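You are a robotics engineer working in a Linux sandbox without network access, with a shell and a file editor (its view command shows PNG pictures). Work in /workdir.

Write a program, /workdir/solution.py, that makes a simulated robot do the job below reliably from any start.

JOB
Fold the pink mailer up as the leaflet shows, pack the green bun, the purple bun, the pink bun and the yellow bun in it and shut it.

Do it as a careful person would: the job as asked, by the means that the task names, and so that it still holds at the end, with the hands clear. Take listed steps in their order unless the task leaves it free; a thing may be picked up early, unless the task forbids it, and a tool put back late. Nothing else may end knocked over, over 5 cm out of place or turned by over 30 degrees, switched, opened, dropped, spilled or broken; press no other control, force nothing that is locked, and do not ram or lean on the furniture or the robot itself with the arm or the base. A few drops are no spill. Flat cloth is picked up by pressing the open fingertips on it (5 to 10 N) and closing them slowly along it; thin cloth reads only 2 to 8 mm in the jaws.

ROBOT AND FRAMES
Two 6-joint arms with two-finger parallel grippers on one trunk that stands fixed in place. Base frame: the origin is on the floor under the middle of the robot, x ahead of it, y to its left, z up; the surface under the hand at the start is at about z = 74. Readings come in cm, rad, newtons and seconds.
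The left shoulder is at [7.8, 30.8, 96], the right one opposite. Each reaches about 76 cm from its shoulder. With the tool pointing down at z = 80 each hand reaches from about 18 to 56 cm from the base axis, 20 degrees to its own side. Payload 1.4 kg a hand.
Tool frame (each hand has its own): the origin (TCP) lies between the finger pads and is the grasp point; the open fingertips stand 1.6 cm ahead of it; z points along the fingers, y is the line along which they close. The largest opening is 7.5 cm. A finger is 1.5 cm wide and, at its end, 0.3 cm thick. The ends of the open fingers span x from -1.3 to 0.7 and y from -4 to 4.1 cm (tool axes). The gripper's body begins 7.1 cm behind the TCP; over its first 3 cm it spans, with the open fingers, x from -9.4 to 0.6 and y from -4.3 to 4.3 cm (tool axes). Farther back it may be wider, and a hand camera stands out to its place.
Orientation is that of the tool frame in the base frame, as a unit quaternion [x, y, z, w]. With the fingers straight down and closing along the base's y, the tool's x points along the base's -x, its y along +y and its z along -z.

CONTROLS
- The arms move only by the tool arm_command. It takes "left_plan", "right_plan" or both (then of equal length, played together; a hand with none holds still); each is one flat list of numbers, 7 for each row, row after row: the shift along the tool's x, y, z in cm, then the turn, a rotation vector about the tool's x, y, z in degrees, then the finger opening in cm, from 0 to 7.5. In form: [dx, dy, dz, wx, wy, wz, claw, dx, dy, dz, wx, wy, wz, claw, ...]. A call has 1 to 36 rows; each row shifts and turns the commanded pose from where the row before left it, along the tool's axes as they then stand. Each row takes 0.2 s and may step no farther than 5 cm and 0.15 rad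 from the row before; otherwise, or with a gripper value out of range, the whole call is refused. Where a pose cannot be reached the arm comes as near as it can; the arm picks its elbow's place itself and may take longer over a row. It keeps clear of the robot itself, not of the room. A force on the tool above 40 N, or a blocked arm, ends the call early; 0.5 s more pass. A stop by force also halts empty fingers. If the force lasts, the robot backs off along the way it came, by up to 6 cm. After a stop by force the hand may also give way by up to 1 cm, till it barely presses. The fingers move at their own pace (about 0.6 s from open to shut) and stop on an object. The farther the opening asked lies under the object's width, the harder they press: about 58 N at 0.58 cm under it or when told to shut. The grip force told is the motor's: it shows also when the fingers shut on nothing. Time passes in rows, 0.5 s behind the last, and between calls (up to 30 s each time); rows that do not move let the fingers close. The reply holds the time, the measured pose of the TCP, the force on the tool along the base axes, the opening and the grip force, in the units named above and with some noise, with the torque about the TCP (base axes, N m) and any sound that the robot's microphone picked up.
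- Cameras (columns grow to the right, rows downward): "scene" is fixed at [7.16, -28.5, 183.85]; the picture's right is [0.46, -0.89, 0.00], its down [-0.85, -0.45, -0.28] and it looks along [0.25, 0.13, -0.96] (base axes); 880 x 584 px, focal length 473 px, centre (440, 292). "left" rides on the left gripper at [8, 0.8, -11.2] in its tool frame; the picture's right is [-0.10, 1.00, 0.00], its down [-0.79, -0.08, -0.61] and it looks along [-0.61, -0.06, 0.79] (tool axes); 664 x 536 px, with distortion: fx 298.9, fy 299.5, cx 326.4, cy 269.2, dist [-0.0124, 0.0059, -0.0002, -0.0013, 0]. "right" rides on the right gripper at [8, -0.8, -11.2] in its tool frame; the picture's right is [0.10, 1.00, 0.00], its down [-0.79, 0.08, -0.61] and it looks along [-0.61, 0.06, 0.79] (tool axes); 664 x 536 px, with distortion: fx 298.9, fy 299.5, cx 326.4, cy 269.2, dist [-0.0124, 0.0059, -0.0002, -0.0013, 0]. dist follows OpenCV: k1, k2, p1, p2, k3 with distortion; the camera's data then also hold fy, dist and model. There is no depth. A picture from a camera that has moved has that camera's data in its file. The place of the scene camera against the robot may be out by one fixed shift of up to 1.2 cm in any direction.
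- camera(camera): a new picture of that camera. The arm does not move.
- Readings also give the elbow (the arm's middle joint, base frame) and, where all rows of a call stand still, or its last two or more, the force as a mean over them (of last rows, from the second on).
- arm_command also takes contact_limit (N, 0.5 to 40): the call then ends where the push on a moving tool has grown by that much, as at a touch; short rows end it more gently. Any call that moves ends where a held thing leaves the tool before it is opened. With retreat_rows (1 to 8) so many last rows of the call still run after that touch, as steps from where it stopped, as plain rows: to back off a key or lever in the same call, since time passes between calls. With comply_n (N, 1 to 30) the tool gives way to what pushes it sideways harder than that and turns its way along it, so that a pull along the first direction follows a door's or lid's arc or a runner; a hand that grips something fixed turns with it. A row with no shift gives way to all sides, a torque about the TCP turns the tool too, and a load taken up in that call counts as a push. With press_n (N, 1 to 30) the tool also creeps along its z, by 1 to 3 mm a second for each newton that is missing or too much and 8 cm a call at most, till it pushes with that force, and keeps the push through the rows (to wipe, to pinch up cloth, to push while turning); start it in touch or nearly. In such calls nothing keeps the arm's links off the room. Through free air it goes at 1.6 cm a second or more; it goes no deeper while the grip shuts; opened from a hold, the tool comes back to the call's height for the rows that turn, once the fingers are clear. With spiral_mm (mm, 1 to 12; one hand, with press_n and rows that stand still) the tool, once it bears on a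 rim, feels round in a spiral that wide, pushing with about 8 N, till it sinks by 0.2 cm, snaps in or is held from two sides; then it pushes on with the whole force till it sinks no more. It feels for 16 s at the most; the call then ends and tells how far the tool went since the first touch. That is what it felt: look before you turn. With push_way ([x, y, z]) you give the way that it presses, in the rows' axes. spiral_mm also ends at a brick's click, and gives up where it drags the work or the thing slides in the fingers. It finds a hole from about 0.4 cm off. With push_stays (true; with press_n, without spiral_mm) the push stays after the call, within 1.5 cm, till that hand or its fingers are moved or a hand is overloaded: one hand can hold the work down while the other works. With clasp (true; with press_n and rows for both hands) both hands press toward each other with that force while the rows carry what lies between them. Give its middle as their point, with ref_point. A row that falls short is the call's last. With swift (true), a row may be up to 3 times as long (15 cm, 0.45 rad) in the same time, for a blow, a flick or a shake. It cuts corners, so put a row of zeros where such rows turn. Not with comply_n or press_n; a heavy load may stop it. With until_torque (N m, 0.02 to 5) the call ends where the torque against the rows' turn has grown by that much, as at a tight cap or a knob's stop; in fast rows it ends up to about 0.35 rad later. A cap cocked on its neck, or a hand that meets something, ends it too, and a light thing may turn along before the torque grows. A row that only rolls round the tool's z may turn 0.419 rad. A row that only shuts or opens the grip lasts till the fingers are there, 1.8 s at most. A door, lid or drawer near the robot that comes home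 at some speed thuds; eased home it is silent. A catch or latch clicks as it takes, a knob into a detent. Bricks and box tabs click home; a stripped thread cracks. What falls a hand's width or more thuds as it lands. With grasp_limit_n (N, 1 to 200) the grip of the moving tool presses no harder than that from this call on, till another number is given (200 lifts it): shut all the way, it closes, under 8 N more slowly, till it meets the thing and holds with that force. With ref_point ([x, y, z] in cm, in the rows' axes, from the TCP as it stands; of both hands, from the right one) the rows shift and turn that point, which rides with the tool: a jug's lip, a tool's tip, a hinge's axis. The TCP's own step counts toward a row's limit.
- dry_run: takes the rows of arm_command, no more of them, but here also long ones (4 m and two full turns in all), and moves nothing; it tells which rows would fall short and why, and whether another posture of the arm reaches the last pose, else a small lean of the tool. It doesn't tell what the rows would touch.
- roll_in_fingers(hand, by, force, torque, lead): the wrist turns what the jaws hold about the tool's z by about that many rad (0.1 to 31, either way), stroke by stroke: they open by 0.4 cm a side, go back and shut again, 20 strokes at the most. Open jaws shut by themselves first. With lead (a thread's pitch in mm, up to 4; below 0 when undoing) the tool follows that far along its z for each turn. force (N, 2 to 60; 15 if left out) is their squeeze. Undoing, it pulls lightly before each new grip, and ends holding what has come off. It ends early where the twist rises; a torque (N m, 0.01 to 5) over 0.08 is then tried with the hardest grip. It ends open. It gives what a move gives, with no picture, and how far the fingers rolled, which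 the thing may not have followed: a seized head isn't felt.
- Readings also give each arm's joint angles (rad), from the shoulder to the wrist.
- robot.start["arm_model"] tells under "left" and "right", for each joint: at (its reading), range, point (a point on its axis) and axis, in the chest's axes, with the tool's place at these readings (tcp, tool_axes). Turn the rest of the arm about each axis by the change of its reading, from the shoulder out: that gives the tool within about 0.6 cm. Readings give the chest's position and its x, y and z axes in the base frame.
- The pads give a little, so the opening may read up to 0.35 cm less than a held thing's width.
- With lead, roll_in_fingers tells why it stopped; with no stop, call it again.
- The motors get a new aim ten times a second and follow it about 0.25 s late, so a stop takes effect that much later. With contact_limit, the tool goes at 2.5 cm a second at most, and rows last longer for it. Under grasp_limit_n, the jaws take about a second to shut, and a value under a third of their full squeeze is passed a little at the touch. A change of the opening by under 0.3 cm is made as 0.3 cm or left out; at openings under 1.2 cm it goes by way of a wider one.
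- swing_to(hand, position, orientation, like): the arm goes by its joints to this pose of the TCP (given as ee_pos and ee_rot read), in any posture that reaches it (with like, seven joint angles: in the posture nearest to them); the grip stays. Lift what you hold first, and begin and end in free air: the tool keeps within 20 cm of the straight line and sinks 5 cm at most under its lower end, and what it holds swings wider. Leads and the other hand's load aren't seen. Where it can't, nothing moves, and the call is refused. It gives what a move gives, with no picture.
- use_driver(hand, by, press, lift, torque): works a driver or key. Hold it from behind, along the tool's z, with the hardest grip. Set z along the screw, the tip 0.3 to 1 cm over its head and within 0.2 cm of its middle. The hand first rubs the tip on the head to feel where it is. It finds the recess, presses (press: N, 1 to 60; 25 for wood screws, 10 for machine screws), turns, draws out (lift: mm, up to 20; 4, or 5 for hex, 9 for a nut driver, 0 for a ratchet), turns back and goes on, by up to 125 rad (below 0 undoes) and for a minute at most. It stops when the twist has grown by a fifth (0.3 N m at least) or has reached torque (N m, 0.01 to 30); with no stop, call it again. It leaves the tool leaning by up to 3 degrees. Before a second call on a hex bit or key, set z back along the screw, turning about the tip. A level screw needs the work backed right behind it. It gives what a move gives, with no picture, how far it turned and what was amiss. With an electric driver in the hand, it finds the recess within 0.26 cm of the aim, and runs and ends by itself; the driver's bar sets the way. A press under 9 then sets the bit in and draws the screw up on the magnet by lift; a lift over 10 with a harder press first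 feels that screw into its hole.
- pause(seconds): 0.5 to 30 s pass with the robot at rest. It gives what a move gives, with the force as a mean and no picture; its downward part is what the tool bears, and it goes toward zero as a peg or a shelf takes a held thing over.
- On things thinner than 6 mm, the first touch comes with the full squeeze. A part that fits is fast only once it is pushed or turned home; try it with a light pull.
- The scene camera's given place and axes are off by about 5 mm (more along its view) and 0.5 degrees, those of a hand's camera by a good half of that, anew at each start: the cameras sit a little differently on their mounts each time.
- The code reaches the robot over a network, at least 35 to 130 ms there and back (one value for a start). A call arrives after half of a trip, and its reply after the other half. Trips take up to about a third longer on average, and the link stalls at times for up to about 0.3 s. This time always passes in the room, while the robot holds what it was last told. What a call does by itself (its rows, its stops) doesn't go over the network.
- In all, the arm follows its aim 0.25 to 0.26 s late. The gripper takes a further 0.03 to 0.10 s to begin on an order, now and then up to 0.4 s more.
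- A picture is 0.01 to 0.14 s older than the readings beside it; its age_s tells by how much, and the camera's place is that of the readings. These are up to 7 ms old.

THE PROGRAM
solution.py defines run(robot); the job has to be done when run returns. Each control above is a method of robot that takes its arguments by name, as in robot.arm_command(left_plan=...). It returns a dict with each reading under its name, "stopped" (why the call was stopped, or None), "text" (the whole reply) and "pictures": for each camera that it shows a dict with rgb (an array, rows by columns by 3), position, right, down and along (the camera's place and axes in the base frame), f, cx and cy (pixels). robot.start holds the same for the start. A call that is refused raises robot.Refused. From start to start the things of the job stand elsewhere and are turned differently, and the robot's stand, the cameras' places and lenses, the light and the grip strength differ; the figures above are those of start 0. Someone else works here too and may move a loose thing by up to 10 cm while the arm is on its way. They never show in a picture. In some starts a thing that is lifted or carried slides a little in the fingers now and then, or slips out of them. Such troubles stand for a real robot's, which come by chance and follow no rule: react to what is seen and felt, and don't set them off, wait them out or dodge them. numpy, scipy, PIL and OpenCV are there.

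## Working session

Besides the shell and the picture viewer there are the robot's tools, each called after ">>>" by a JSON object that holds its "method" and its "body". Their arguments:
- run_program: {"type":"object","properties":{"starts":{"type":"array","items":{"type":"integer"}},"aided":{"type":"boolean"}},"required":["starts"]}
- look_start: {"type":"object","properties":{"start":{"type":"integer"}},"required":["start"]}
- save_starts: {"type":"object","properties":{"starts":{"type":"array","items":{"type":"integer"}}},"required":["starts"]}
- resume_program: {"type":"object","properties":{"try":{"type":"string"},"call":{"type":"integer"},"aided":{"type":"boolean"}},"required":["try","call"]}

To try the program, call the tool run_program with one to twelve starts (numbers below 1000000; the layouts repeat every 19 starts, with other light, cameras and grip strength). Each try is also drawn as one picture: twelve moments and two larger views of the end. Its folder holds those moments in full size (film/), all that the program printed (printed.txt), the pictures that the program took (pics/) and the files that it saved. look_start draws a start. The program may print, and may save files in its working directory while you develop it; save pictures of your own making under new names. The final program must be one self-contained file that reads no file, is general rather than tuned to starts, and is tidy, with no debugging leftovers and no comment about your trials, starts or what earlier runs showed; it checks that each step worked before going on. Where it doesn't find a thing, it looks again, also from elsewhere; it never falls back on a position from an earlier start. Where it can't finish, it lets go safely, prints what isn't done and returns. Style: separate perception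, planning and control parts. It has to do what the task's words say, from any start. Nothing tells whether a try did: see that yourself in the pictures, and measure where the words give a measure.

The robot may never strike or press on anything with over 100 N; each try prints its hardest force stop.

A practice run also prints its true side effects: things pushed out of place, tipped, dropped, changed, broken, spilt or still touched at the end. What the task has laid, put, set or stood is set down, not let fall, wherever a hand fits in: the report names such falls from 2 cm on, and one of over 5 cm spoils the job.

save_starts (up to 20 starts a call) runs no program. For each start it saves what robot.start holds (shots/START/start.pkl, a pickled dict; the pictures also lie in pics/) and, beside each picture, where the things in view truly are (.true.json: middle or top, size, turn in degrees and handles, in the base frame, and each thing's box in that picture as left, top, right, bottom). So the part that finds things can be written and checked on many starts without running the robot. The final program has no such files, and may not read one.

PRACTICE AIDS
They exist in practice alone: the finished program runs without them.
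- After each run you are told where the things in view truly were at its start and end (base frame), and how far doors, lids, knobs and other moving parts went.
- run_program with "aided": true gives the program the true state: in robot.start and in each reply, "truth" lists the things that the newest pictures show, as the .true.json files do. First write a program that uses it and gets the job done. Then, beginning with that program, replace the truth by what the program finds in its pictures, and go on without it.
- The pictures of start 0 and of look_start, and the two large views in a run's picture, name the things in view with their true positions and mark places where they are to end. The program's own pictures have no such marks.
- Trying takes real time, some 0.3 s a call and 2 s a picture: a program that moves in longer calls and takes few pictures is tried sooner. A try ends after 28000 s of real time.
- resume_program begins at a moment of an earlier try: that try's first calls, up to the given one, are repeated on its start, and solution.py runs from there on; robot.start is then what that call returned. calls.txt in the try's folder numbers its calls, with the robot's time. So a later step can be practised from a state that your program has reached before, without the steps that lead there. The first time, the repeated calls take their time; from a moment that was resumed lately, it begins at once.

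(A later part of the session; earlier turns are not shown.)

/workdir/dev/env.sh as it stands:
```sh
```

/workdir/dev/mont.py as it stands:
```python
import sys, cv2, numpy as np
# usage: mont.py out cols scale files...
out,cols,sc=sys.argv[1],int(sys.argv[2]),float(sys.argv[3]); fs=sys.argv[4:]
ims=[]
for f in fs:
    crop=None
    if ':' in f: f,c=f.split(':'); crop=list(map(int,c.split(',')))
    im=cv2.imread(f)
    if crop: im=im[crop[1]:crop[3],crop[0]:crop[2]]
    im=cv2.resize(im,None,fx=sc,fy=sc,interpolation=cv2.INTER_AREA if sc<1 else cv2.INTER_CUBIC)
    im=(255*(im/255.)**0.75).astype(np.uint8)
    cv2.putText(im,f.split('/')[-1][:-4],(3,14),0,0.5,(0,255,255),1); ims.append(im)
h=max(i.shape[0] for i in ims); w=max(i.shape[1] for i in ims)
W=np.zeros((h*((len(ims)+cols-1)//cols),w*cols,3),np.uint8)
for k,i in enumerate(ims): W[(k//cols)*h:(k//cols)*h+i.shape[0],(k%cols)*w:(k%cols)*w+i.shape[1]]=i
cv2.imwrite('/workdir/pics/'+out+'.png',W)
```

>>> {"method": "run_program", "body": {"starts": [112,113,114,115,116,117,118,119,120,121,122,123], "aided": false}}

```text
start 112: the program ran to its end; ended at 901 s after 546 calls; force stops 0; side effects: none; picture: runs/092_start112/film.png
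truly, at the start (base frame, cm): pink mailer middle [38.4, 9.4, 74.1], turned -114.0 degrees; green bun middle [25.8, 40.0, 76.0], turned 109.0 degrees; pink mailer inside top [38.8, 9.2, 74.3], turned -114.0 degrees; purple bun middle [39.7, 38.6, 76.0], turned 129.0 degrees; pink bun middle [23.9, -22.9, 76.0], turned 172.0 degrees; yellow bun middle [40.3, -30.4, 76.0], turned -14.0 degrees; pink mailer left front ear middle [36.8, 26.2, 74.1], turned to -0.0 degrees (shut 90.0, open 0.0); pink mailer front wall middle [30.8, 12.7, 74.1], turned to 0.0 degrees (shut 90.0, open 0.0); pink mailer left outer wall middle [44.8, 24.1, 74.1], turned to -0.0 degrees (shut 90.0, open 0.0); pink mailer left wall top middle [46.2, 27.3, 74.1], turned to -0.0 degrees (shut 90.0, open 0.0); pink mailer right wall top middle [30.6, -8.5, 74.1], turned to -0.0 degrees (shut 90.0, open 0.0); pink mailer right inner wall middle [29.3, -11.6, 74.1], turned to -0.0 degrees (shut 90.0, open 0.0); pink mailer right outer wall middle [32.0, -5.3, 74.1], turned to -0.0 degrees (shut 90.0, open 0.0); pink mailer left inner wall middle [47.5, 30.4, 74.1], turned to -0.0 degrees (shut 90.0, open 0.0); pink mailer right front ear middle [25.0, -0.9, 74.1], turned to -0.0 degrees (shut 90.0, open 0.0); pink mailer left back ear middle [51.8, 19.7, 74.1], turned to 0.0 degrees (shut 90.0, open 0.0)
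truly, at the end (base frame, cm): pink mailer left wall top middle [29.4, 25.1, 80.5], turned to 89.4 degrees (shut 90.0, open 0.0); pink mailer left outer wall middle [29.3, 25.4, 77.3], turned to 89.6 degrees (shut 90.0, open 0.0); pink mailer left lid wing middle [29.6, 24.3, 77.9], turned to 90.7 degrees (shut 90.0, open 0.0); pink mailer left front ear middle [26.5, 24.7, 77.2], turned to 89.4 degrees (shut 90.0, open 0.0); pink mailer lid middle [31.1, 12.7, 80.2], turned to 91.4 degrees (shut 90.0, open 0.0); pink mailer back wall middle [36.1, 13.4, 77.3], turned to 91.2 degrees (shut 90.0, open 0.0); pink mailer front wall middle [25.9, 12.0, 77.3], turned to 89.2 degrees (shut 90.0, open 0.0); pink mailer tuck flap middle [26.2, 12.0, 77.2], turned to 88.2 degrees (shut 90.0, open 0.0); pink mailer right wall top middle [32.8, 0.3, 80.5], turned to 86.2 degrees (shut 90.0, open 0.0)
truly, parts that move: pink mailer left front ear turns from 90 (shut) to 0 (open) degrees: -0 at the start, -5 to 152.6 on the way, 89.4 at the end; pink mailer front wall turns from 90 (shut) to 0 (open) degrees: 0 at the start, 0 to 138.2 on the way, 89.2 at the end; pink mailer left outer wall turns from 90 (shut) to 0 (open) degrees: -0 at the start, -0 to 90.4 on the way, 89.6 at the end; pink mailer left wall top turns from 90 (shut) to 0 (open) degrees: -0 at the start, -0 to 98.8 on the way, 89.4 at the end; pink mailer right wall top turns from 90 (shut) to 0 (open) degrees: -0 at the start, -0 to 98.9 on the way, 86.2 at the end; pink mailer right inner wall turns from 90 (shut) to 0 (open) degrees: -0 at the start, -0 to 110.3 on the way, 93.1 at the end; pink mailer right outer wall turns from 90 (shut) to 0 (open) degrees: -0 at the start, -0 to 90.4 on the way, 89.6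 at the end; pink mailer left inner wall turns from 90 (shut) to 0 (open) degrees: -0 at the start, -0 to 110.4 on the way, 90 at the end
the mailer is folded, packed and shut

start 113: the program ran to its end; ended at 923 s after 568 calls; force stops 0; side effects: none; picture: runs/092_start113/film.png
truly, at the start (base frame, cm): pink mailer middle [36.3, 8.7, 74.1], turned -82.0 degrees; green bun middle [41.4, 47.6, 76.0], turned 105.0 degrees; pink mailer inside top [36.7, 8.7, 74.3], turned -82.0 degrees; purple bun middle [51.0, 37.4, 76.0], turned -26.0 degrees; pink bun middle [55.3, -26.5, 76.0], turned -106.0 degrees; yellow bun middle [43.5, -42.3, 76.0], turned -21.0 degrees; pink mailer left outer wall middle [34.2, 24.5, 74.1], turned to -0.0 degrees (shut 90.0, open 0.0); pink mailer left wall top middle [33.7, 28.0, 74.1], turned to -0.0 degrees (shut 90.0, open 0.0); pink mailer left front ear middle [26.3, 22.2, 74.1], turned to -0.0 degrees (shut 90.0, open 0.0); pink mailer left back ear middle [42.4, 24.4, 74.1], turned to 0.0 degrees (shut 90.0, open 0.0); pink mailer left inner wall middle [33.3, 31.3, 74.1], turned to -0.0 degrees (shut 90.0, open 0.0); pink mailer front wall middle [28.1, 7.6, 74.1], turned to 0.0 degrees (shut 90.0, open 0.0); pink mailer back wall middle [44.5, 9.7, 74.1], turned to -0.0 degrees (shut 90.0, open 0.0); pink mailer left lid wing middle [50.7, 24.7, 74.1], turned to 0.0 degrees (shut 90.0, open 0.0); pink mailer lid middle [52.6, 10.8, 74.1], turned to -0.0 degrees (shut 90.0, open 0.0); pink mailer tuck flap middle [60.3, 11.8, 74.1], turned to -0.0 degrees (shut 90.0, open 0.0)
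truly, at the end (base frame, cm): pink mailer left wall top middle [28.8, 26.0, 80.4], turned to 92.9 degrees (shut 90.0, open 0.0); pink mailer left outer wall middle [28.8, 26.3, 77.3], turned to 89.6 degrees (shut 90.0, open 0.0); pink mailer left lid wing middle [29.0, 25.1, 77.9], turned to 91.7 degrees (shut 90.0, open 0.0); pink mailer left inner wall middle [28.8, 25.6, 77.4], turned to 86.4 degrees (shut 90.0, open 0.0); pink mailer left front ear middle [25.9, 25.7, 77.2], turned to 89.4 degrees (shut 90.0, open 0.0); pink mailer lid middle [29.8, 13.5, 80.2], turned to 91.4 degrees (shut 90.0, open 0.0); pink mailer back wall middle [34.9, 13.9, 77.3], turned to 91.2 degrees (shut 90.0, open 0.0); pink mailer front wall middle [24.6, 13.1, 77.3], turned to 89.2 degrees (shut 90.0, open 0.0); pink mailer tuck flap middle [24.9, 13.1, 77.2], turned to 88.2 degrees (shut 90.0, open 0.0); pink mailer right wall top middle [30.8, 1.0, 80.5], turned to 90.3 degrees (shut 90.0, open 0.0); pink mailer right inner wall middle [30.8, 1.4, 77.4], turned to 89.0 degrees (shut 90.0, open 0.0)
truly, parts that move: pink mailer left outer wall turns from 90 (shut) to 0 (open) degrees: -0 at the start, -0 to 90.4 on the way, 89.6 at the end; pink mailer left wall top turns from 90 (shut) to 0 (open) degrees: -0 at the start, -0 to 98.9 on the way, 92.9 at the end; pink mailer left front ear turns from 90 (shut) to 0 (open) degrees: -0 at the start, -11.3 to 154.2 on the way, 89.4 at the end; pink mailer left back ear turns from 90 (shut) to 0 (open) degrees: 0 at the start, 0 to 156.6 on the way, 89.4 at the end; pink mailer left inner wall turns from 90 (shut) to 0 (open) degrees: -0 at the start, -0 to 110.1 on the way, 86.4 at the end; pink mailer front wall turns from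 90 (shut) to 0 (open) degrees: 0 at the start, 0 to 139.4 on the way, 89.2 at the end; pink mailer back wall turns from 90 (shut) to 0 (open) degrees: -0 at the start, -0 to 138.7 on the way, 91.2 at the end; pink mailer left lid wing turns from 90 (shut) to 0 (open) degrees: 0 at the start, -0.3 to 156.3 on the way, 91.7 at the end
could not clear the table: the pink bun is not as it was seen
the mailer is folded, packed and shut

start 114: the program ran to its end; ended at 975 s after 567 calls; force stops 0; side effects: none; picture: runs/092_start114/film.png
truly, at the start (base frame, cm): pink mailer middle [30.4, -4.3, 74.1], turned -99.0 degrees; green bun middle [45.7, 16.3, 76.0], turned -110.0 degrees; pink mailer inside top [30.8, -4.3, 74.3], turned -99.0 degrees; purple bun middle [46.9, 32.1, 76.0], turned -146.0 degrees; pink bun middle [49.4, -38.4, 76.0], turned -120.0 degrees; yellow bun middle [24.6, -43.6, 76.0], turned -108.0 degrees; pink mailer right outer wall middle [27.9, -20.1, 74.1], turned to -0.0 degrees (shut 90.0, open 0.0); pink mailer right wall top middle [27.4, -23.5, 74.1], turned to -0.0 degrees (shut 90.0, open 0.0); pink mailer right back ear middle [36.2, -20.1, 74.1], turned to 0.0 degrees (shut 90.0, open 0.0); pink mailer right front ear middle [20.1, -17.6, 74.1], turned to -0.0 degrees (shut 90.0, open 0.0); pink mailer right inner wall middle [26.8, -26.9, 74.1], turned to -0.0 degrees (shut 90.0, open 0.0); pink mailer back wall middle [38.6, -5.6, 74.1], turned to -0.0 degrees (shut 90.0, open 0.0); pink mailer front wall middle [22.2, -3.0, 74.1], turned to 0.0 degrees (shut 90.0, open 0.0); pink mailer right lid wing middle [44.5, -20.7, 74.1], turned to 0.0 degrees (shut 90.0, open 0.0); pink mailer lid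 middle [46.7, -6.9, 74.1], turned to -0.0 degrees (shut 90.0, open 0.0); pink mailer left inner wall middle [34.0, 18.3, 74.1], turned to -0.0 degrees (shut 90.0, open 0.0)
truly, at the end (base frame, cm): pink mailer left wall top middle [26.8, 27.0, 80.5], turned to 85.7 degrees (shut 90.0, open 0.0); pink mailer left outer wall middle [26.7, 27.3, 77.3], turned to 89.6 degrees (shut 90.0, open 0.0); pink mailer left lid wing middle [27.0, 26.2, 78.0], turned to 89.0 degrees (shut 90.0, open 0.0); pink mailer lid middle [28.6, 14.6, 80.3], turned to 90.6 degrees (shut 90.0, open 0.0); pink mailer back wall middle [33.6, 15.3, 77.3], turned to 91.2 degrees (shut 90.0, open 0.0); pink mailer tuck flap middle [23.7, 13.9, 77.3], turned to 89.0 degrees (shut 90.0, open 0.0); pink mailer front wall middle [23.4, 13.8, 77.3], turned to 89.1 degrees (shut 90.0, open 0.0); pink mailer right wall top middle [30.4, 2.2, 80.4], turned to 92.6 degrees (shut 90.0, open 0.0); pink mailer right inner wall middle [30.3, 2.5, 77.4], turned to 86.8 degrees (shut 90.0, open 0.0)
truly, parts that move: pink mailer right outer wall turns from 90 (shut) to 0 (open) degrees: -0 at the start, -0 to 90.4 on the way, 89.6 at the end; pink mailer right wall top turns from 90 (shut) to 0 (open) degrees: -0 at the start, -0 to 99 on the way, 92.6 at the end; pink mailer right back ear turns from 90 (shut) to 0 (open) degrees: 0 at the start, 0 to 154.9 on the way, 89.5 at the end; pink mailer right front ear turns from 90 (shut) to 0 (open) degrees: -0 at the start, -11.2 to 153.1 on the way, 89.4 at the end; pink mailer right inner wall turns from 90 (shut) to 0 (open) degrees: -0 at the start, -0 to 111.7 on the way, 86.8 at the end; pink mailer back wall turns from 90 (shut) to 0 (open) degrees: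 -0 at the start, -0 to 138 on the way, 91.2 at the end; pink mailer front wall turns from 90 (shut) to 0 (open) degrees: 0 at the start, 0 to 138.8 on the way, 89.1 at the end; pink mailer right lid wing turns from 90 (shut) to 0 (open) degrees: 0 at the start, 0 to 150.9 on the way, 89 at the end
could not pack the yellow bun: the arm was stopped: stopped in row 8 (right hand): the held thing left the tool; the commanded pose is now the measured one
the mailer is folded, packed and shut

start 115: the program ran to its end; ended at 965 s after 565 calls; force stops 0; side effects: none; picture: runs/092_start115/film.png
truly, at the start (base frame, cm): pink mailer middle [39.0, -9.2, 74.1], turned -79.0 degrees; green bun middle [59.5, 18.1, 76.0], turned -3.0 degrees; pink mailer inside top [39.4, -9.1, 74.3], turned -79.0 degrees; purple bun middle [33.5, 32.0, 76.0], turned -121.0 degrees; pink bun middle [67.9, -42.5, 76.0], turned -83.0 degrees; yellow bun middle [27.8, -41.0, 76.0], turned -16.0 degrees; pink mailer right front ear middle [34.0, -25.3, 74.1], turned to -0.0 degrees (shut 90.0, open 0.0); pink mailer left front ear middle [28.1, 3.6, 74.1], turned to -0.0 degrees (shut 90.0, open 0.0); pink mailer right outer wall middle [42.2, -24.9, 74.1], turned to -0.0 degrees (shut 90.0, open 0.0); pink mailer front wall middle [30.9, -10.8, 74.1], turned to 0.0 degrees (shut 90.0, open 0.0); pink mailer left outer wall middle [35.9, 6.5, 74.1], turned to -0.0 degrees (shut 90.0, open 0.0); pink mailer left wall top middle [35.2, 9.9, 74.1], turned to -0.0 degrees (shut 90.0, open 0.0); pink mailer right wall top middle [42.9, -28.3, 74.1], turned to -0.0 degrees (shut 90.0, open 0.0); pink mailer left inner wall middle [34.5, 13.2, 74.1], turned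 to -0.0 degrees (shut 90.0, open 0.0); pink mailer right inner wall middle [43.6, -31.6, 74.1], turned to -0.0 degrees (shut 90.0, open 0.0); pink mailer right back ear middle [49.9, -22.1, 74.1], turned to 0.0 degrees (shut 90.0, open 0.0)
truly, at the end (base frame, cm): pink mailer middle [31.1, 11.5, 74.1], turned -85.0 degrees; pink mailer left wall top middle [29.9, 23.9, 80.5], turned to 89.1 degrees (shut 90.0, open 0.0); pink mailer left outer wall middle [29.9, 24.3, 77.3], turned to 89.6 degrees (shut 90.0, open 0.0); pink mailer left lid wing middle [30.2, 23.2, 77.9], turned to 89.1 degrees (shut 90.0, open 0.0); pink mailer left front ear middle [27.0, 23.7, 77.2], turned to 89.4 degrees (shut 90.0, open 0.0); pink mailer lid middle [31.2, 11.5, 80.2], turned to 91.4 degrees (shut 90.0, open 0.0); pink mailer front wall middle [26.0, 11.0, 77.3], turned to 89.2 degrees (shut 90.0, open 0.0); pink mailer tuck flap middle [26.3, 11.0, 77.2], turned to 88.1 degrees (shut 90.0, open 0.0); pink mailer back wall middle [36.2, 12.0, 77.3], turned to 91.2 degrees (shut 90.0, open 0.0); pink mailer right wall top middle [32.3, -1.0, 80.5], turned to 89.5 degrees (shut 90.0, open 0.0)
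truly, parts that move: pink mailer right front ear turns from 90 (shut) to 0 (open) degrees: -0 at the start, -4.9 to 152.5 on the way, 89.4 at the end; pink mailer left front ear turns from 90 (shut) to 0 (open) degrees: -0 at the start, -10.6 to 153.5 on the way, 89.4 at the end; pink mailer right outer wall turns from 90 (shut) to 0 (open) degrees: -0 at the start, -0 to 90.4 on the way, 89.6 at the end; pink mailer front wall turns from 90 (shut) to 0 (open) degrees: 0 at the start, 0 to 138.1 on the way, 89.2 at the end; pink mailer left outer wall turns from 90 (shut) to 0 (open) degrees: -0 at the start, -0 to 90.3 on the way, 89.6 at the end; pink mailer left wall top turns from 90 (shut) to 0 (open) degrees: -0 at the start, -0 to 98.9 on the way, 89.1 at the end; pink mailer right wall top turns from 90 (shut) to 0 (open) degrees: -0 at the start, -0 to 98.9 on the way, 89.5 at the end; pink mailer left inner wall turns from 90 (shut) to 0 (open) degrees: -0 at the start, -0 to 109.8 on the way, 90.2 at the end
could not pack the yellow bun: the yellow bun does not sit well in the mailer
the mailer is folded, packed and shut

start 116: the program ran to its end; ended at 955 s after 577 calls; force stops 0; side effects: none; picture: runs/092_start116/film.png
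truly, at the start (base frame, cm): pink mailer middle [31.2, -12.6, 74.1], turned -102.0 degrees; green bun middle [57.6, 16.4, 76.0], turned 72.0 degrees; pink mailer inside top [31.6, -12.7, 74.3], turned -102.0 degrees; purple bun middle [42.4, 16.6, 76.0], turned -47.0 degrees; pink bun middle [39.6, -37.9, 76.0], turned 109.0 degrees; yellow bun middle [44.9, -57.9, 76.0], turned -37.0 degrees; pink mailer left front ear middle [26.3, 3.5, 74.1], turned to -0.0 degrees (shut 90.0, open 0.0); pink mailer left outer wall middle [34.6, 3.0, 74.1], turned to -0.0 degrees (shut 90.0, open 0.0); pink mailer left wall top middle [35.3, 6.4, 74.1], turned to -0.0 degrees (shut 90.0, open 0.0); pink mailer left inner wall middle [36.0, 9.7, 74.1], turned to -0.0 degrees (shut 90.0, open 0.0); pink mailer front wall middle [23.1, -10.9, 74.1], turned to 0.0 degrees (shut 90.0, open 0.0); pink mailer left back ear middle [42.3, 0.1, 74.1], turned to 0.0 degrees (shut 90.0, open 0.0); pink mailer back wall middle [39.3, -14.4, 74.1], turned to -0.0 degrees (shut 90.0, open 0.0); pink mailer left lid wing middle [50.2, -2.4, 74.1], turned to 0.0 degrees (shut 90.0, open 0.0); pink mailer right inner wall middle [26.4, -35.0, 74.1], turned to -0.0 degrees (shut 90.0, open 0.0); pink mailer lid middle [47.3, -16.1, 74.1], turned to -0.0 degrees (shut 90.0, open 0.0)
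truly, at the end (base frame, cm): pink mailer left wall top middle [26.7, 26.1, 80.5], turned to 87.0 degrees (shut 90.0, open 0.0); pink mailer left outer wall middle [26.7, 26.5, 77.3], turned to 89.6 degrees (shut 90.0, open 0.0); pink mailer left lid wing middle [26.9, 25.3, 78.0], turned to 90.0 degrees (shut 90.0, open 0.0); pink mailer lid middle [28.4, 13.7, 80.3], turned to 90.9 degrees (shut 90.0, open 0.0); pink mailer back wall middle [33.5, 14.4, 77.3], turned to 91.2 degrees (shut 90.0, open 0.0); pink mailer tuck flap middle [23.6, 13.0, 77.3], turned to 88.7 degrees (shut 90.0, open 0.0); pink mailer front wall middle [23.3, 13.0, 77.3], turned to 89.2 degrees (shut 90.0, open 0.0); pink mailer right wall top middle [30.1, 1.3, 80.4], turned to 92.0 degrees (shut 90.0, open 0.0); pink mailer right inner wall middle [30.1, 1.7, 77.4], turned to 87.4 degrees (shut 90.0, open 0.0)
truly, parts that move: pink mailer left front ear turns from 90 (shut) to 0 (open) degrees: -0 at the start, -6.7 to 153.3 on the way, 89.4 at the end; pink mailer left outer wall turns from 90 (shut) to 0 (open) degrees: -0 at the start, -0 to 90.4 on the way, 89.6 at the end; pink mailer left wall top turns from 90 (shut) to 0 (open) degrees: -0 at the start, -0 to 99 on the way, 87 at the end; pink mailer left inner wall turns from 90 (shut) to 0 (open) degrees: -0 at the start, -0 to 111 on the way, 92.3 at the end; pink mailer front wall turns from 90 (shut) to 0 (open) degrees: 0 at the start, 0 to 139.5 on the way, 89.2 at the end; pink mailer left back ear turns from 90 (shut) to 0 (open) degrees: 0 at the start, -11.2 to 149.9 on the way, 89.4 at the end; pink mailer back wall turns from 90 (shut) to 0 (open) degrees: -0 at the start, -0 to 138.5 on the way, 91.2 at the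 end; pink mailer left lid wing turns from 90 (shut) to 0 (open) degrees: 0 at the start, -5.9 to 153.7 on the way, 90 at the end
could not clear the table: the arm was stopped: stopped in row 5 (left hand): the held thing left the tool; the commanded pose is now the measured one
the mailer is folded, packed and shut

start 117: the program ran to its end; ended at 856 s after 514 calls; force stops 0; side effects: none; picture: runs/092_start117/film.png
truly, at the start (base frame, cm): pink mailer middle [30.4, -7.5, 74.1], turned -120.0 degrees; green bun middle [53.0, 19.7, 76.0], turned 129.0 degrees; pink mailer inside top [30.8, -7.7, 74.3], turned -120.0 degrees; purple bun middle [36.4, 23.3, 76.0], turned 64.0 degrees; pink bun middle [49.5, -45.1, 76.0], turned -136.0 degrees; yellow bun middle [31.4, -48.1, 76.0], turned 164.0 degrees; pink mailer right back ear middle [30.1, -24.4, 74.1], turned to 0.0 degrees (shut 90.0, open 0.0); pink mailer front wall middle [23.3, -3.3, 74.1], turned to 0.0 degrees (shut 90.0, open 0.0); pink mailer right lid wing middle [37.6, -27.9, 74.1], turned to 0.0 degrees (shut 90.0, open 0.0); pink mailer left front ear middle [30.8, 9.3, 74.1], turned to -0.0 degrees (shut 90.0, open 0.0); pink mailer right outer wall middle [22.4, -21.3, 74.1], turned to -0.0 degrees (shut 90.0, open 0.0); pink mailer right wall top middle [20.6, -24.4, 74.1], turned to -0.0 degrees (shut 90.0, open 0.0); pink mailer back wall middle [37.6, -11.7, 74.1], turned to -0.0 degrees (shut 90.0, open 0.0); pink mailer left outer wall middle [38.5, 6.3, 74.1], turned to -0.0 degrees (shut 90.0, open 0.0); pink mailer lid middle [44.7, -15.8, 74.1], turned to -0.0 degrees (shut 90.0, open 0.0); pink mailer right inner wall middle [18.9, -27.3,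 74.1], turned to 0.0 degrees (shut 90.0, open 0.0)
truly, at the end (base frame, cm): pink mailer left wall top middle [27.0, 27.0, 80.4], turned to 91.8 degrees (shut 90.0, open 0.0); pink mailer left outer wall middle [26.9, 27.4, 77.3], turned to 89.6 degrees (shut 90.0, open 0.0); pink mailer left lid wing middle [27.2, 26.2, 78.0], turned to 90.1 degrees (shut 90.0, open 0.0); pink mailer lid middle [28.5, 14.6, 80.3], turned to 90.8 degrees (shut 90.0, open 0.0); pink mailer back wall middle [33.6, 15.3, 77.3], turned to 91.2 degrees (shut 90.0, open 0.0); pink mailer tuck flap middle [23.7, 14.0, 77.3], turned to 88.9 degrees (shut 90.0, open 0.0); pink mailer front wall middle [23.4, 14.0, 77.3], turned to 89.2 degrees (shut 90.0, open 0.0); pink mailer right wall top middle [30.1, 2.2, 80.5], turned to 88.3 degrees (shut 90.0, open 0.0); pink mailer right inner wall middle [30.0, 2.6, 77.4], turned to 91.1 degrees (shut 90.0, open 0.0); pink mailer right outer wall middle [30.1, 1.9, 77.3], turned to 89.6 degrees (shut 90.0, open 0.0)
truly, parts that move: pink mailer right back ear turns from 90 (shut) to 0 (open) degrees: 0 at the start, 0 to 157.2 on the way, 89.5 at the end; pink mailer front wall turns from 90 (shut) to 0 (open) degrees: 0 at the start, 0 to 138.7 on the way, 89.2 at the end; pink mailer right lid wing turns from 90 (shut) to 0 (open) degrees: 0 at the start, -1.6 to 155.4 on the way, 91 at the end; pink mailer left front ear turns from 90 (shut) to 0 (open) degrees: -0 at the start, -5.9 to 152.8 on the way, 89.4 at the end; pink mailer right outer wall turns from 90 (shut) to 0 (open) degrees: -0 at the start, -0 to 90.4 on the way, 89.6 at the end; pink mailer right wall top turns from 90 (shut) to 0 (open) degrees: -0 at the start,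 -0 to 98.8 on the way, 88.3 at the end; pink mailer back wall turns from 90 (shut) to 0 (open) degrees: -0 at the start, -0 to 137.9 on the way, 91.2 at the end; pink mailer left outer wall turns from 90 (shut) to 0 (open) degrees: -0 at the start, -0 to 90.4 on the way, 89.6 at the end
the mailer is folded, packed and shut

start 118: the program ran to its end; ended at 872 s after 534 calls; force stops 0; side effects: none; picture: runs/092_start118/film.png
truly, at the start (base frame, cm): pink mailer middle [24.9, 6.2, 74.1], turned -104.0 degrees; green bun middle [32.5, 38.5, 76.0], turned 86.0 degrees; pink mailer inside top [25.3, 6.2, 74.3], turned -104.0 degrees; purple bun middle [45.0, 27.2, 76.0], turned -23.0 degrees; pink bun middle [28.5, -24.5, 76.0], turned -25.0 degrees; yellow bun middle [25.2, -42.7, 76.0], turned -44.0 degrees; pink mailer left back ear middle [36.3, 18.7, 74.1], turned to 0.0 degrees (shut 90.0, open 0.0); pink mailer left outer wall middle [28.7, 21.8, 74.1], turned to -0.0 degrees (shut 90.0, open 0.0); pink mailer left wall top middle [29.5, 25.2, 74.1], turned to -0.0 degrees (shut 90.0, open 0.0); pink mailer left inner wall middle [30.3, 28.5, 74.1], turned to -0.0 degrees (shut 90.0, open 0.0); pink mailer left lid wing middle [44.2, 16.0, 74.1], turned to 0.0 degrees (shut 90.0, open 0.0); pink mailer left front ear middle [20.4, 22.5, 74.1], turned to -0.0 degrees (shut 90.0, open 0.0); pink mailer right back ear middle [29.4, -10.0, 74.1], turned to 0.0 degrees (shut 90.0, open 0.0); pink mailer right outer wall middle [21.2, -9.3, 74.1], turned to -0.0 degrees (shut 90.0, open 0.0); pink mailer right wall top middle [20.4, -12.7, 74.1], turned to -0.0 degrees (shut 90.0, open 0.0); pink mailer back wall middle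 [33.0, 4.3, 74.1], turned to -0.0 degrees (shut 90.0, open 0.0)
truly, at the end (base frame, cm): pink mailer left wall top middle [30.6, 26.1, 80.4], turned to 90.9 degrees (shut 90.0, open 0.0); pink mailer left outer wall middle [30.6, 26.4, 77.3], turned to 89.6 degrees (shut 90.0, open 0.0); pink mailer left lid wing middle [30.8, 25.2, 77.9], turned to 91.7 degrees (shut 90.0, open 0.0); pink mailer left front ear middle [27.7, 25.8, 77.2], turned to 89.4 degrees (shut 90.0, open 0.0); pink mailer left inner wall middle [30.6, 25.7, 77.4], turned to 88.5 degrees (shut 90.0, open 0.0); pink mailer lid middle [31.6, 13.6, 80.2], turned to 91.4 degrees (shut 90.0, open 0.0); pink mailer front wall middle [26.4, 13.2, 77.3], turned to 89.2 degrees (shut 90.0, open 0.0); pink mailer tuck flap middle [26.7, 13.2, 77.2], turned to 88.2 degrees (shut 90.0, open 0.0); pink mailer back wall middle [36.6, 14.0, 77.3], turned to 91.2 degrees (shut 90.0, open 0.0); pink mailer right wall top middle [32.5, 1.1, 80.5], turned to 84.9 degrees (shut 90.0, open 0.0); pink mailer right lid wing middle [32.5, 1.9, 77.9], turned to 89.1 degrees (shut 90.0, open 0.0)
truly, parts that move: pink mailer left back ear turns from 90 (shut) to 0 (open) degrees: 0 at the start, -10.9 to 157.7 on the way, 89.4 at the end; pink mailer left outer wall turns from 90 (shut) to 0 (open) degrees: -0 at the start, -0 to 90.4 on the way, 89.6 at the end; pink mailer left wall top turns from 90 (shut) to 0 (open) degrees: -0 at the start, -0 to 92 on the way, 90.9 at the end; pink mailer left inner wall turns from 90 (shut) to 0 (open) degrees: -0 at the start, -0 to 109.7 on the way, 88.5 at the end; pink mailer left lid wing turns from 90 (shut) to 0 (open) degrees: 0 at the start, -5.8 to 156.7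 on the way, 91.7 at the end; pink mailer left front ear turns from 90 (shut) to 0 (open) degrees: -0 at the start, -4.9 to 152.7 on the way, 89.4 at the end; pink mailer right back ear turns from 90 (shut) to 0 (open) degrees: 0 at the start, 0 to 150.3 on the way, 89.5 at the end; pink mailer right outer wall turns from 90 (shut) to 0 (open) degrees: -0 at the start, -0 to 90.4 on the way, 89.6 at the end
the mailer is folded, packed and shut

start 119: the program ran to its end; ended at 861 s after 524 calls; force stops 0; side effects: none; picture: runs/092_start119/film.png
truly, at the start (base frame, cm): pink mailer middle [39.1, -12.3, 74.1], turned -76.0 degrees; green bun middle [47.1, 12.8, 76.0], turned -119.0 degrees; pink mailer inside top [39.5, -12.2, 74.3], turned -76.0 degrees; purple bun middle [62.0, 20.3, 76.0], turned -139.0 degrees; pink bun middle [34.3, -45.2, 76.0], turned 13.0 degrees; yellow bun middle [45.3, -49.1, 76.0], turned 125.0 degrees; pink mailer right front ear middle [34.9, -28.6, 74.1], turned to -0.0 degrees (shut 90.0, open 0.0); pink mailer front wall middle [31.1, -14.3, 74.1], turned to 0.0 degrees (shut 90.0, open 0.0); pink mailer right outer wall middle [43.1, -27.8, 74.1], turned to -0.0 degrees (shut 90.0, open 0.0); pink mailer right wall top middle [43.9, -31.1, 74.1], turned to -0.0 degrees (shut 90.0, open 0.0); pink mailer right inner wall middle [44.8, -34.4, 74.1], turned to -0.0 degrees (shut 90.0, open 0.0); pink mailer right back ear middle [50.7, -24.5, 74.1], turned to 0.0 degrees (shut 90.0, open 0.0); pink mailer back wall middle [47.2, -10.2, 74.1], turned to -0.0 degrees (shut 90.0, open 0.0); pink mailer left inner wall middle [33.5, 9.9, 74.1], turned to -0.0 degrees (shut 90.0, open 0.0); pink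 mailer left front ear middle [27.6, 0.0, 74.1], turned to -0.0 degrees (shut 90.0, open 0.0); pink mailer left wall top middle [34.3, 6.6, 74.1], turned to -0.0 degrees (shut 90.0, open 0.0)
truly, at the end (base frame, cm): pink mailer middle [31.2, 11.9, 74.1], turned -85.0 degrees; pink mailer left wall top middle [30.1, 24.4, 80.5], turned to 82.2 degrees (shut 90.0, open 0.0); pink mailer left outer wall middle [30.1, 24.7, 77.3], turned to 89.6 degrees (shut 90.0, open 0.0); pink mailer left lid wing middle [30.3, 23.6, 78.0], turned to 90.3 degrees (shut 90.0, open 0.0); pink mailer left inner wall middle [30.1, 24.0, 77.5], turned to 97.1 degrees (shut 90.0, open 0.0); pink mailer left front ear middle [27.2, 24.1, 77.2], turned to 89.5 degrees (shut 90.0, open 0.0); pink mailer lid middle [31.3, 11.9, 80.3], turned to 90.6 degrees (shut 90.0, open 0.0); pink mailer tuck flap middle [26.4, 11.5, 77.3], turned to 89.0 degrees (shut 90.0, open 0.0); pink mailer front wall middle [26.1, 11.5, 77.3], turned to 89.1 degrees (shut 90.0, open 0.0); pink mailer back wall middle [36.3, 12.4, 77.3], turned to 91.2 degrees (shut 90.0, open 0.0)
truly, parts that move: pink mailer right front ear turns from 90 (shut) to 0 (open) degrees: -0 at the start, -5.5 to 153.4 on the way, 89.4 at the end; pink mailer front wall turns from 90 (shut) to 0 (open) degrees: 0 at the start, 0 to 138.5 on the way, 89.1 at the end; pink mailer right outer wall turns from 90 (shut) to 0 (open) degrees: -0 at the start, -0 to 90.4 on the way, 89.6 at the end; pink mailer right wall top turns from 90 (shut) to 0 (open) degrees: -0 at the start, -0 to 98.8 on the way, 89.5 at the end; pink mailer right inner wall turns from 90 (shut) to 0 (open) degrees: -0 at the start, -0 to 110.4 on the way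, 89.8 at the end; pink mailer right back ear turns from 90 (shut) to 0 (open) degrees: 0 at the start, -11.3 to 157.4 on the way, 89.5 at the end; pink mailer back wall turns from 90 (shut) to 0 (open) degrees: -0 at the start, -0 to 138.7 on the way, 91.2 at the end; pink mailer left inner wall turns from 90 (shut) to 0 (open) degrees: -0 at the start, -0 to 110.6 on the way, 97.1 at the end
the mailer is folded, packed and shut

start 120: the program ran to its end; ended at 1007 s after 573 calls; force stops 0; side effects: none; picture: runs/092_start120/film.png
truly, at the start (base frame, cm): pink mailer middle [31.1, 8.2, 74.1], turned -118.0 degrees; green bun middle [52.2, 29.6, 76.0], turned 124.0 degrees; pink mailer inside top [31.4, 8.1, 74.3], turned -118.0 degrees; purple bun middle [24.8, 33.1, 76.0], turned 43.0 degrees; pink bun middle [47.0, -26.7, 76.0], turned -28.0 degrees; yellow bun middle [27.0, -25.8, 76.0], turned -78.0 degrees; pink mailer right outer wall middle [23.6, -5.9, 74.1], turned to -0.0 degrees (shut 90.0, open 0.0); pink mailer right back ear middle [31.5, -8.6, 74.1], turned to 0.0 degrees (shut 90.0, open 0.0); pink mailer right wall top middle [22.0, -9.0, 74.1], turned to -0.0 degrees (shut 90.0, open 0.0); pink mailer left outer wall middle [38.5, 22.4, 74.1], turned to -0.0 degrees (shut 90.0, open 0.0); pink mailer left front ear middle [30.7, 25.1, 74.1], turned to -0.0 degrees (shut 90.0, open 0.0); pink mailer left wall top middle [40.1, 25.5, 74.1], turned to -0.0 degrees (shut 90.0, open 0.0); pink mailer right inner wall middle [20.5, -12.0, 74.1], turned to -0.0 degrees (shut 90.0, open 0.0); pink mailer right front ear middle [17.0, -1.1, 74.1], turned to -0.0 degrees (shut 90.0, open 0.0); pink mailer left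 back ear middle [45.1, 17.5, 74.1], turned to 0.0 degrees (shut 90.0, open 0.0); pink mailer left inner wall middle [41.7, 28.5, 74.1], turned to -0.0 degrees (shut 90.0, open 0.0)
truly, at the end (base frame, cm): pink mailer left wall top middle [31.9, 25.6, 80.5], turned to 86.2 degrees (shut 90.0, open 0.0); pink mailer left front ear middle [29.0, 25.6, 77.2], turned to 89.4 degrees (shut 90.0, open 0.0); pink mailer left outer wall middle [32.0, 25.9, 77.3], turned to 89.6 degrees (shut 90.0, open 0.0); pink mailer left lid wing middle [32.1, 24.7, 77.9], turned to 91.1 degrees (shut 90.0, open 0.0); pink mailer left inner wall middle [31.9, 25.2, 77.4], turned to 93.2 degrees (shut 90.0, open 0.0); pink mailer lid middle [31.6, 13.0, 80.2], turned to 91.4 degrees (shut 90.0, open 0.0); pink mailer front wall middle [26.4, 13.2, 77.3], turned to 89.2 degrees (shut 90.0, open 0.0); pink mailer tuck flap middle [26.7, 13.2, 77.2], turned to 88.2 degrees (shut 90.0, open 0.0); pink mailer back wall middle [36.6, 12.9, 77.3], turned to 91.2 degrees (shut 90.0, open 0.0); pink mailer right wall top middle [31.2, 0.5, 80.5], turned to 88.6 degrees (shut 90.0, open 0.0)
truly, parts that move: pink mailer right outer wall turns from 90 (shut) to 0 (open) degrees: -0 at the start, -0 to 90.4 on the way, 89.6 at the end; pink mailer right back ear turns from 90 (shut) to 0 (open) degrees: 0 at the start, 0 to 156.1 on the way, 89.5 at the end; pink mailer right wall top turns from 90 (shut) to 0 (open) degrees: -0 at the start, -0 to 98.8 on the way, 88.6 at the end; pink mailer left outer wall turns from 90 (shut) to 0 (open) degrees: -0 at the start, -0 to 90.4 on the way, 89.6 at the end; pink mailer left front ear turns from 90 (shut) to 0 (open) degrees: -0 at the start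, -4 to 152.5 on the way, 89.4 at the end; pink mailer left wall top turns from 90 (shut) to 0 (open) degrees: -0 at the start, -0 to 87.1 on the way, 86.2 at the end; pink mailer right inner wall turns from 90 (shut) to 0 (open) degrees: -0 at the start, -0 to 110.1 on the way, 90.8 at the end; pink mailer right front ear turns from 90 (shut) to 0 (open) degrees: -0 at the start, -10.7 to 153.1 on the way, 89.4 at the end
the mailer is folded, packed and shut

start 121: the program ran to its end; ended at 923 s after 552 calls; force stops 0; side effects: none; picture: runs/092_start121/film.png
truly, at the start (base frame, cm): pink mailer middle [38.2, -9.4, 74.1], turned -112.0 degrees; green bun middle [55.5, 29.6, 76.0], turned 94.0 degrees; pink mailer inside top [38.6, -9.6, 74.3], turned -112.0 degrees; purple bun middle [60.1, 17.3, 76.0], turned -8.0 degrees; pink bun middle [66.5, -33.9, 76.0], turned 95.0 degrees; yellow bun middle [53.2, -44.2, 76.0], turned 170.0 degrees; pink mailer right outer wall middle [32.2, -24.3, 74.1], turned to -0.0 degrees (shut 90.0, open 0.0); pink mailer right wall top middle [31.0, -27.5, 74.1], turned to -0.0 degrees (shut 90.0, open 0.0); pink mailer right inner wall middle [29.7, -30.6, 74.1], turned to -0.0 degrees (shut 90.0, open 0.0); pink mailer right front ear middle [25.1, -20.1, 74.1], turned to -0.0 degrees (shut 90.0, open 0.0); pink mailer right back ear middle [40.3, -26.1, 74.1], turned to 0.0 degrees (shut 90.0, open 0.0); pink mailer front wall middle [30.5, -6.3, 74.1], turned to 0.0 degrees (shut 90.0, open 0.0); pink mailer right lid wing middle [48.2, -28.5, 74.1], turned to 0.0 degrees (shut 90.0, open 0.0); pink mailer back wall middle [45.9, -12.5, 74.1], turned to -0.0 degrees (shut 90.0, open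 0.0); pink mailer lid middle [53.5, -15.5, 74.1], turned to -0.0 degrees (shut 90.0, open 0.0); pink mailer tuck flap middle [60.7, -18.4, 74.1], turned to -0.0 degrees (shut 90.0, open 0.0)
truly, at the end (base frame, cm): pink mailer left wall top middle [27.5, 26.2, 80.5], turned to 85.1 degrees (shut 90.0, open 0.0); pink mailer left outer wall middle [27.5, 26.5, 77.3], turned to 89.6 degrees (shut 90.0, open 0.0); pink mailer left lid wing middle [27.7, 25.3, 78.0], turned to 91.5 degrees (shut 90.0, open 0.0); pink mailer left inner wall middle [27.6, 25.8, 77.4], turned to 94.2 degrees (shut 90.0, open 0.0); pink mailer left front ear middle [24.6, 25.8, 77.2], turned to 89.4 degrees (shut 90.0, open 0.0); pink mailer lid middle [29.1, 13.7, 80.3], turned to 90.9 degrees (shut 90.0, open 0.0); pink mailer back wall middle [34.1, 14.4, 77.3], turned to 91.2 degrees (shut 90.0, open 0.0); pink mailer tuck flap middle [24.2, 13.1, 77.3], turned to 88.7 degrees (shut 90.0, open 0.0); pink mailer front wall middle [23.9, 13.1, 77.3], turned to 89.2 degrees (shut 90.0, open 0.0); pink mailer right wall top middle [30.6, 1.3, 80.4], turned to 92.2 degrees (shut 90.0, open 0.0); pink mailer right inner wall middle [30.5, 1.7, 77.4], turned to 87.2 degrees (shut 90.0, open 0.0)
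truly, parts that move: pink mailer right outer wall turns from 90 (shut) to 0 (open) degrees: -0 at the start, -0 to 90.4 on the way, 89.6 at the end; pink mailer right wall top turns from 90 (shut) to 0 (open) degrees: -0 at the start, -0 to 94.2 on the way, 92.2 at the end; pink mailer right inner wall turns from 90 (shut) to 0 (open) degrees: -0 at the start, -0 to 111.2 on the way, 87.2 at the end; pink mailer right front ear turns from 90 (shut) to 0 (open) degrees: -0 at the start, -10.9 to 153 on the way, 89.4 at the end; pink mailer right back ear turns from 90 (shut) to 0 (open) degrees: 0 at the start, 0 to 155.5 on the way, 89.5 at the end; pink mailer front wall turns from 90 (shut) to 0 (open) degrees: 0 at the start, 0 to 138.9 on the way, 89.2 at the end; pink mailer right lid wing turns from 90 (shut) to 0 (open) degrees: 0 at the start, -1.7 to 150.7 on the way, 89 at the end; pink mailer back wall turns from 90 (shut) to 0 (open) degrees: -0 at the start, -0 to 138.6 on the way, 91.2 at the end
the mailer is folded, packed and shut

start 122: the program ran to its end; ended at 915 s after 548 calls; force stops 0; side effects: none; picture: runs/092_start122/film.png
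truly, at the start (base frame, cm): pink mailer middle [36.2, -21.6, 74.1], turned -92.0 degrees; green bun middle [54.6, 14.8, 76.0], turned -12.0 degrees; pink mailer inside top [36.6, -21.6, 74.3], turned -92.0 degrees; purple bun middle [33.5, 20.3, 76.0], turned -31.0 degrees; pink bun middle [41.9, -54.0, 76.0], turned -140.0 degrees; yellow bun middle [65.5, -38.8, 76.0], turned 55.0 degrees; pink mailer right front ear middle [27.4, -35.9, 74.1], turned to -0.0 degrees (shut 90.0, open 0.0); pink mailer right outer wall middle [35.5, -37.5, 74.1], turned to -0.0 degrees (shut 90.0, open 0.0); pink mailer left front ear middle [28.7, -6.5, 74.1], turned to -0.0 degrees (shut 90.0, open 0.0); pink mailer left inner wall middle [37.2, 1.3, 74.1], turned to -0.0 degrees (shut 90.0, open 0.0); pink mailer front wall middle [27.9, -21.2, 74.1], turned to 0.0 degrees (shut 90.0, open 0.0); pink mailer left wall top middle [37.0, -2.1, 74.1], turned to -0.0 degrees (shut 90.0, open 0.0); pink mailer right wall top middle [35.3, -41.0, 74.1], turned to -0.0 degrees (shut 90.0, open 0.0); pink mailer left outer wall middle [36.9, -5.6, 74.1], turned to -0.0 degrees (shut 90.0, open 0.0); pink mailer right back ear middle [43.7, -36.6, 74.1], turned to 0.0 degrees (shut 90.0, open 0.0); pink mailer back wall middle [44.5, -21.9, 74.1], turned to -0.0 degrees (shut 90.0, open 0.0)
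truly, at the end (base frame, cm): pink mailer left wall top middle [28.3, 26.4, 80.5], turned to 88.2 degrees (shut 90.0, open 0.0); pink mailer left outer wall middle [28.2, 26.7, 77.3], turned to 89.6 degrees (shut 90.0, open 0.0); pink mailer left lid wing middle [28.4, 25.6, 78.1], turned to 89.8 degrees (shut 90.0, open 0.0); pink mailer left front ear middle [25.4, 25.9, 77.2], turned to 89.4 degrees (shut 90.0, open 0.0); pink mailer lid middle [30.0, 13.9, 80.4], turned to 89.3 degrees (shut 90.0, open 0.0); pink mailer back wall middle [35.0, 14.6, 77.3], turned to 91.2 degrees (shut 90.0, open 0.0); pink mailer tuck flap middle [25.1, 13.3, 77.5], turned to 90.3 degrees (shut 90.0, open 0.0); pink mailer front wall middle [24.8, 13.2, 77.3], turned to 89.1 degrees (shut 90.0, open 0.0); pink mailer right wall top middle [31.6, 1.5, 80.4], turned to 92.7 degrees (shut 90.0, open 0.0); pink mailer right inner wall middle [31.6, 1.9, 77.4], turned to 86.6 degrees (shut 90.0, open 0.0)
truly, parts that move: pink mailer right front ear turns from 90 (shut) to 0 (open) degrees: -0 at the start, -11.1 to 154.3 on the way, 89.4 at the end; pink mailer right outer wall turns from 90 (shut) to 0 (open) degrees: -0 at the start, -0 to 90.4 on the way, 89.6 at the end; pink mailer left front ear turns from 90 (shut) to 0 (open) degrees: -0 at the start, -6.4 to 153.9 on the way, 89.4 at the end; pink mailer left inner wall turns from 90 (shut) to 0 (open) degrees: -0 at the start, -0 to 110.1 on the way, 91.1 at the end; pink mailer front wall turns from 90 (shut) to 0 (open) degrees: 0 at the start, 0 to 139 on the way, 89.1 at the end; pink mailer left wall top turns from 90 (shut) to 0 (open) degrees: -0 at the start, -0 to 98.9 on the way, 88.2 at the end; pink mailer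 right wall top turns from 90 (shut) to 0 (open) degrees: -0 at the start, -0 to 98.9 on the way, 92.7 at the end; pink mailer left outer wall turns from 90 (shut) to 0 (open) degrees: -0 at the start, -0 to 90.4 on the way, 89.6 at the end
the mailer is folded, packed and shut

start 123: the program ran to its end; ended at 924 s after 548 calls; force stops 0; side effects: none; picture: runs/092_start123/film.png
truly, at the start (base frame, cm): pink mailer middle [34.2, 0.5, 74.1], turned -108.0 degrees; green bun middle [32.3, 31.4, 76.0], turned 59.0 degrees; pink mailer inside top [34.6, 0.4, 74.3], turned -108.0 degrees; purple bun middle [57.6, 23.8, 76.0], turned -121.0 degrees; pink bun middle [48.1, -28.5, 76.0], turned -37.0 degrees; yellow bun middle [38.8, -46.1, 76.0], turned -74.0 degrees; pink mailer right outer wall middle [29.2, -14.7, 74.1], turned to -0.0 degrees (shut 90.0, open 0.0); pink mailer right wall top middle [28.1, -18.0, 74.1], turned to -0.0 degrees (shut 90.0, open 0.0); pink mailer right inner wall middle [27.0, -21.2, 74.1], turned to -0.0 degrees (shut 90.0, open 0.0); pink mailer right back ear middle [37.3, -16.1, 74.1], turned to 0.0 degrees (shut 90.0, open 0.0); pink mailer right front ear middle [21.8, -11.0, 74.1], turned to -0.0 degrees (shut 90.0, open 0.0); pink mailer left front ear middle [31.1, 17.1, 74.1], turned to -0.0 degrees (shut 90.0, open 0.0); pink mailer left outer wall middle [39.3, 15.7, 74.1], turned to -0.0 degrees (shut 90.0, open 0.0); pink mailer left wall top middle [40.4, 19.0, 74.1], turned to -0.0 degrees (shut 90.0, open 0.0); pink mailer right lid wing middle [45.4, -18.0, 74.1], turned to 0.0 degrees (shut 90.0, open 0.0); pink mailer front wall middle [26.3, 3.1, 74.1], turned to 0.0 degrees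 (shut 90.0, open 0.0)
truly, at the end (base frame, cm): pink mailer left wall top middle [29.6, 25.7, 80.4], turned to 90.5 degrees (shut 90.0, open 0.0); pink mailer left outer wall middle [29.6, 26.1, 77.3], turned to 89.6 degrees (shut 90.0, open 0.0); pink mailer left lid wing middle [29.8, 24.9, 77.9], turned to 89.7 degrees (shut 90.0, open 0.0); pink mailer left front ear middle [26.7, 25.5, 77.2], turned to 89.4 degrees (shut 90.0, open 0.0); pink mailer lid middle [30.5, 13.3, 80.2], turned to 91.2 degrees (shut 90.0, open 0.0); pink mailer front wall middle [25.3, 12.9, 77.3], turned to 89.2 degrees (shut 90.0, open 0.0); pink mailer tuck flap middle [25.6, 12.9, 77.2], turned to 88.4 degrees (shut 90.0, open 0.0); pink mailer back wall middle [35.6, 13.6, 77.3], turned to 91.2 degrees (shut 90.0, open 0.0); pink mailer right wall top middle [31.4, 0.8, 80.4], turned to 92.3 degrees (shut 90.0, open 0.0)
truly, parts that move: pink mailer right outer wall turns from 90 (shut) to 0 (open) degrees: -0 at the start, -0 to 90.4 on the way, 89.6 at the end; pink mailer right wall top turns from 90 (shut) to 0 (open) degrees: -0 at the start, -0 to 98.8 on the way, 92.3 at the end; pink mailer right inner wall turns from 90 (shut) to 0 (open) degrees: -0 at the start, -0 to 111.7 on the way, 87.1 at the end; pink mailer right back ear turns from 90 (shut) to 0 (open) degrees: 0 at the start, 0 to 156.1 on the way, 89.5 at the end; pink mailer right front ear turns from 90 (shut) to 0 (open) degrees: -0 at the start, -11.6 to 153 on the way, 89.4 at the end; pink mailer left front ear turns from 90 (shut) to 0 (open) degrees: -0 at the start, -5 to 153.6 on the way, 89.4 at the end; pink mailer left outer wall turns from 90 (shut) to 0 (open) degrees: -0 at the start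, -0 to 90.4 on the way, 89.6 at the end; pink mailer left wall top turns from 90 (shut) to 0 (open) degrees: -0 at the start, -0 to 98 on the way, 90.5 at the end
could not clear the table: the purple bun is not as it was seen
the mailer is folded, packed and shut
```

```bash
cd /workdir/dev && . ./env.sh && cp ../solution.py final_v2.py && python3 trays.py 092 && cat trays.py && ls ../runs/092_start115 && cat ../runs/092_start115/printed.txt | tail
```

```text
092_start112 ['402_left', '412_left', '432_left', '445_right', '453_right', '473_right']
092_start113 ['419_left', '430_left', '443_left', '452_left', '467_right', '476_right', '498_right']
092_start114 ['403_left', '411_left', '431_left', '444_right', '454_right', '484_right', '492_right']
092_start115 ['411_left', '434_left', '455_right', '469_right', '477_right', '492_right']
092_start116 ['429_left', '437_left', '450_left', '459_left', '482_right', '504_right']
092_start117 ['383_left', '396_left', '404_left', '417_right', '425_right', '438_right', '445_right']
092_start118 ['388_left', '399_left', '411_left', '420_left', '433_right', '441_right', '453_right', '462_right']
092_start119 ['379_left', '388_left', '401_left', '409_left', '430_right', '450_right']
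092_start120 ['425_left', '435_left', '447_left', '456_left', '479_right', '501_right']
092_start121 ['412_left', '425_left', '434_left', '460_right', '472_right', '481_right']
092_start122 ['400_left', '409_left', '421_left', '430_left', '444_right', '453_right', '477_right']
092_start123 ['419_left', '439_left', '452_right', '460_right', '473_right', '482_right']
import sys,glob,json,numpy as np,subprocess
from sol import *
ref=tray_lookout('right',Mailer(on_table(0,0,0)))
out=[]
for d in sorted(glob.glob('/workdir/runs/%s_start*'%sys.argv[1])):
    c=[]
    for f in sorted(glob.glob(d+'/pics/*_left.json')+glob.glob(d+'/pics/*_right.json')):
        j=json.load(open(f)); h='left' if 'left' in f.split('/')[-1] else 'right'
        p=tray_lookout(h,Mailer(on_table(0,0,0))); al=p[:3,:3]@(-0.61,-0.06*SIDE[h],0.79); z=apply(p,(8,0.8*SIDE[h],-11.2))[2]
        if abs(j['position'][2]-z)<2.2 and abs(j['along'][2]-al[2])<0.08 and np.dot(j['along'],al)>0.93 and abs(j['right'][2]-(p[:3,:3]@(-0.1*SIDE[h],1,0))[2])<0.12 and int(f.split('/')[-1][:3])>250: c.append(f[:-4]+'png')
    print(d.split('/')[-1],[x.split('/')[-1][:-4] for x in c]); out.append(c[-1]+':130,20,560,400')
subprocess.run(['python3','mont.py','m','4','0.8']+out)
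calls.txt
film
film.png
pics
printed.txt
solution.py
could not pack the yellow bun: the yellow bun does not sit well in the mailer
the mailer is folded, packed and shut
```

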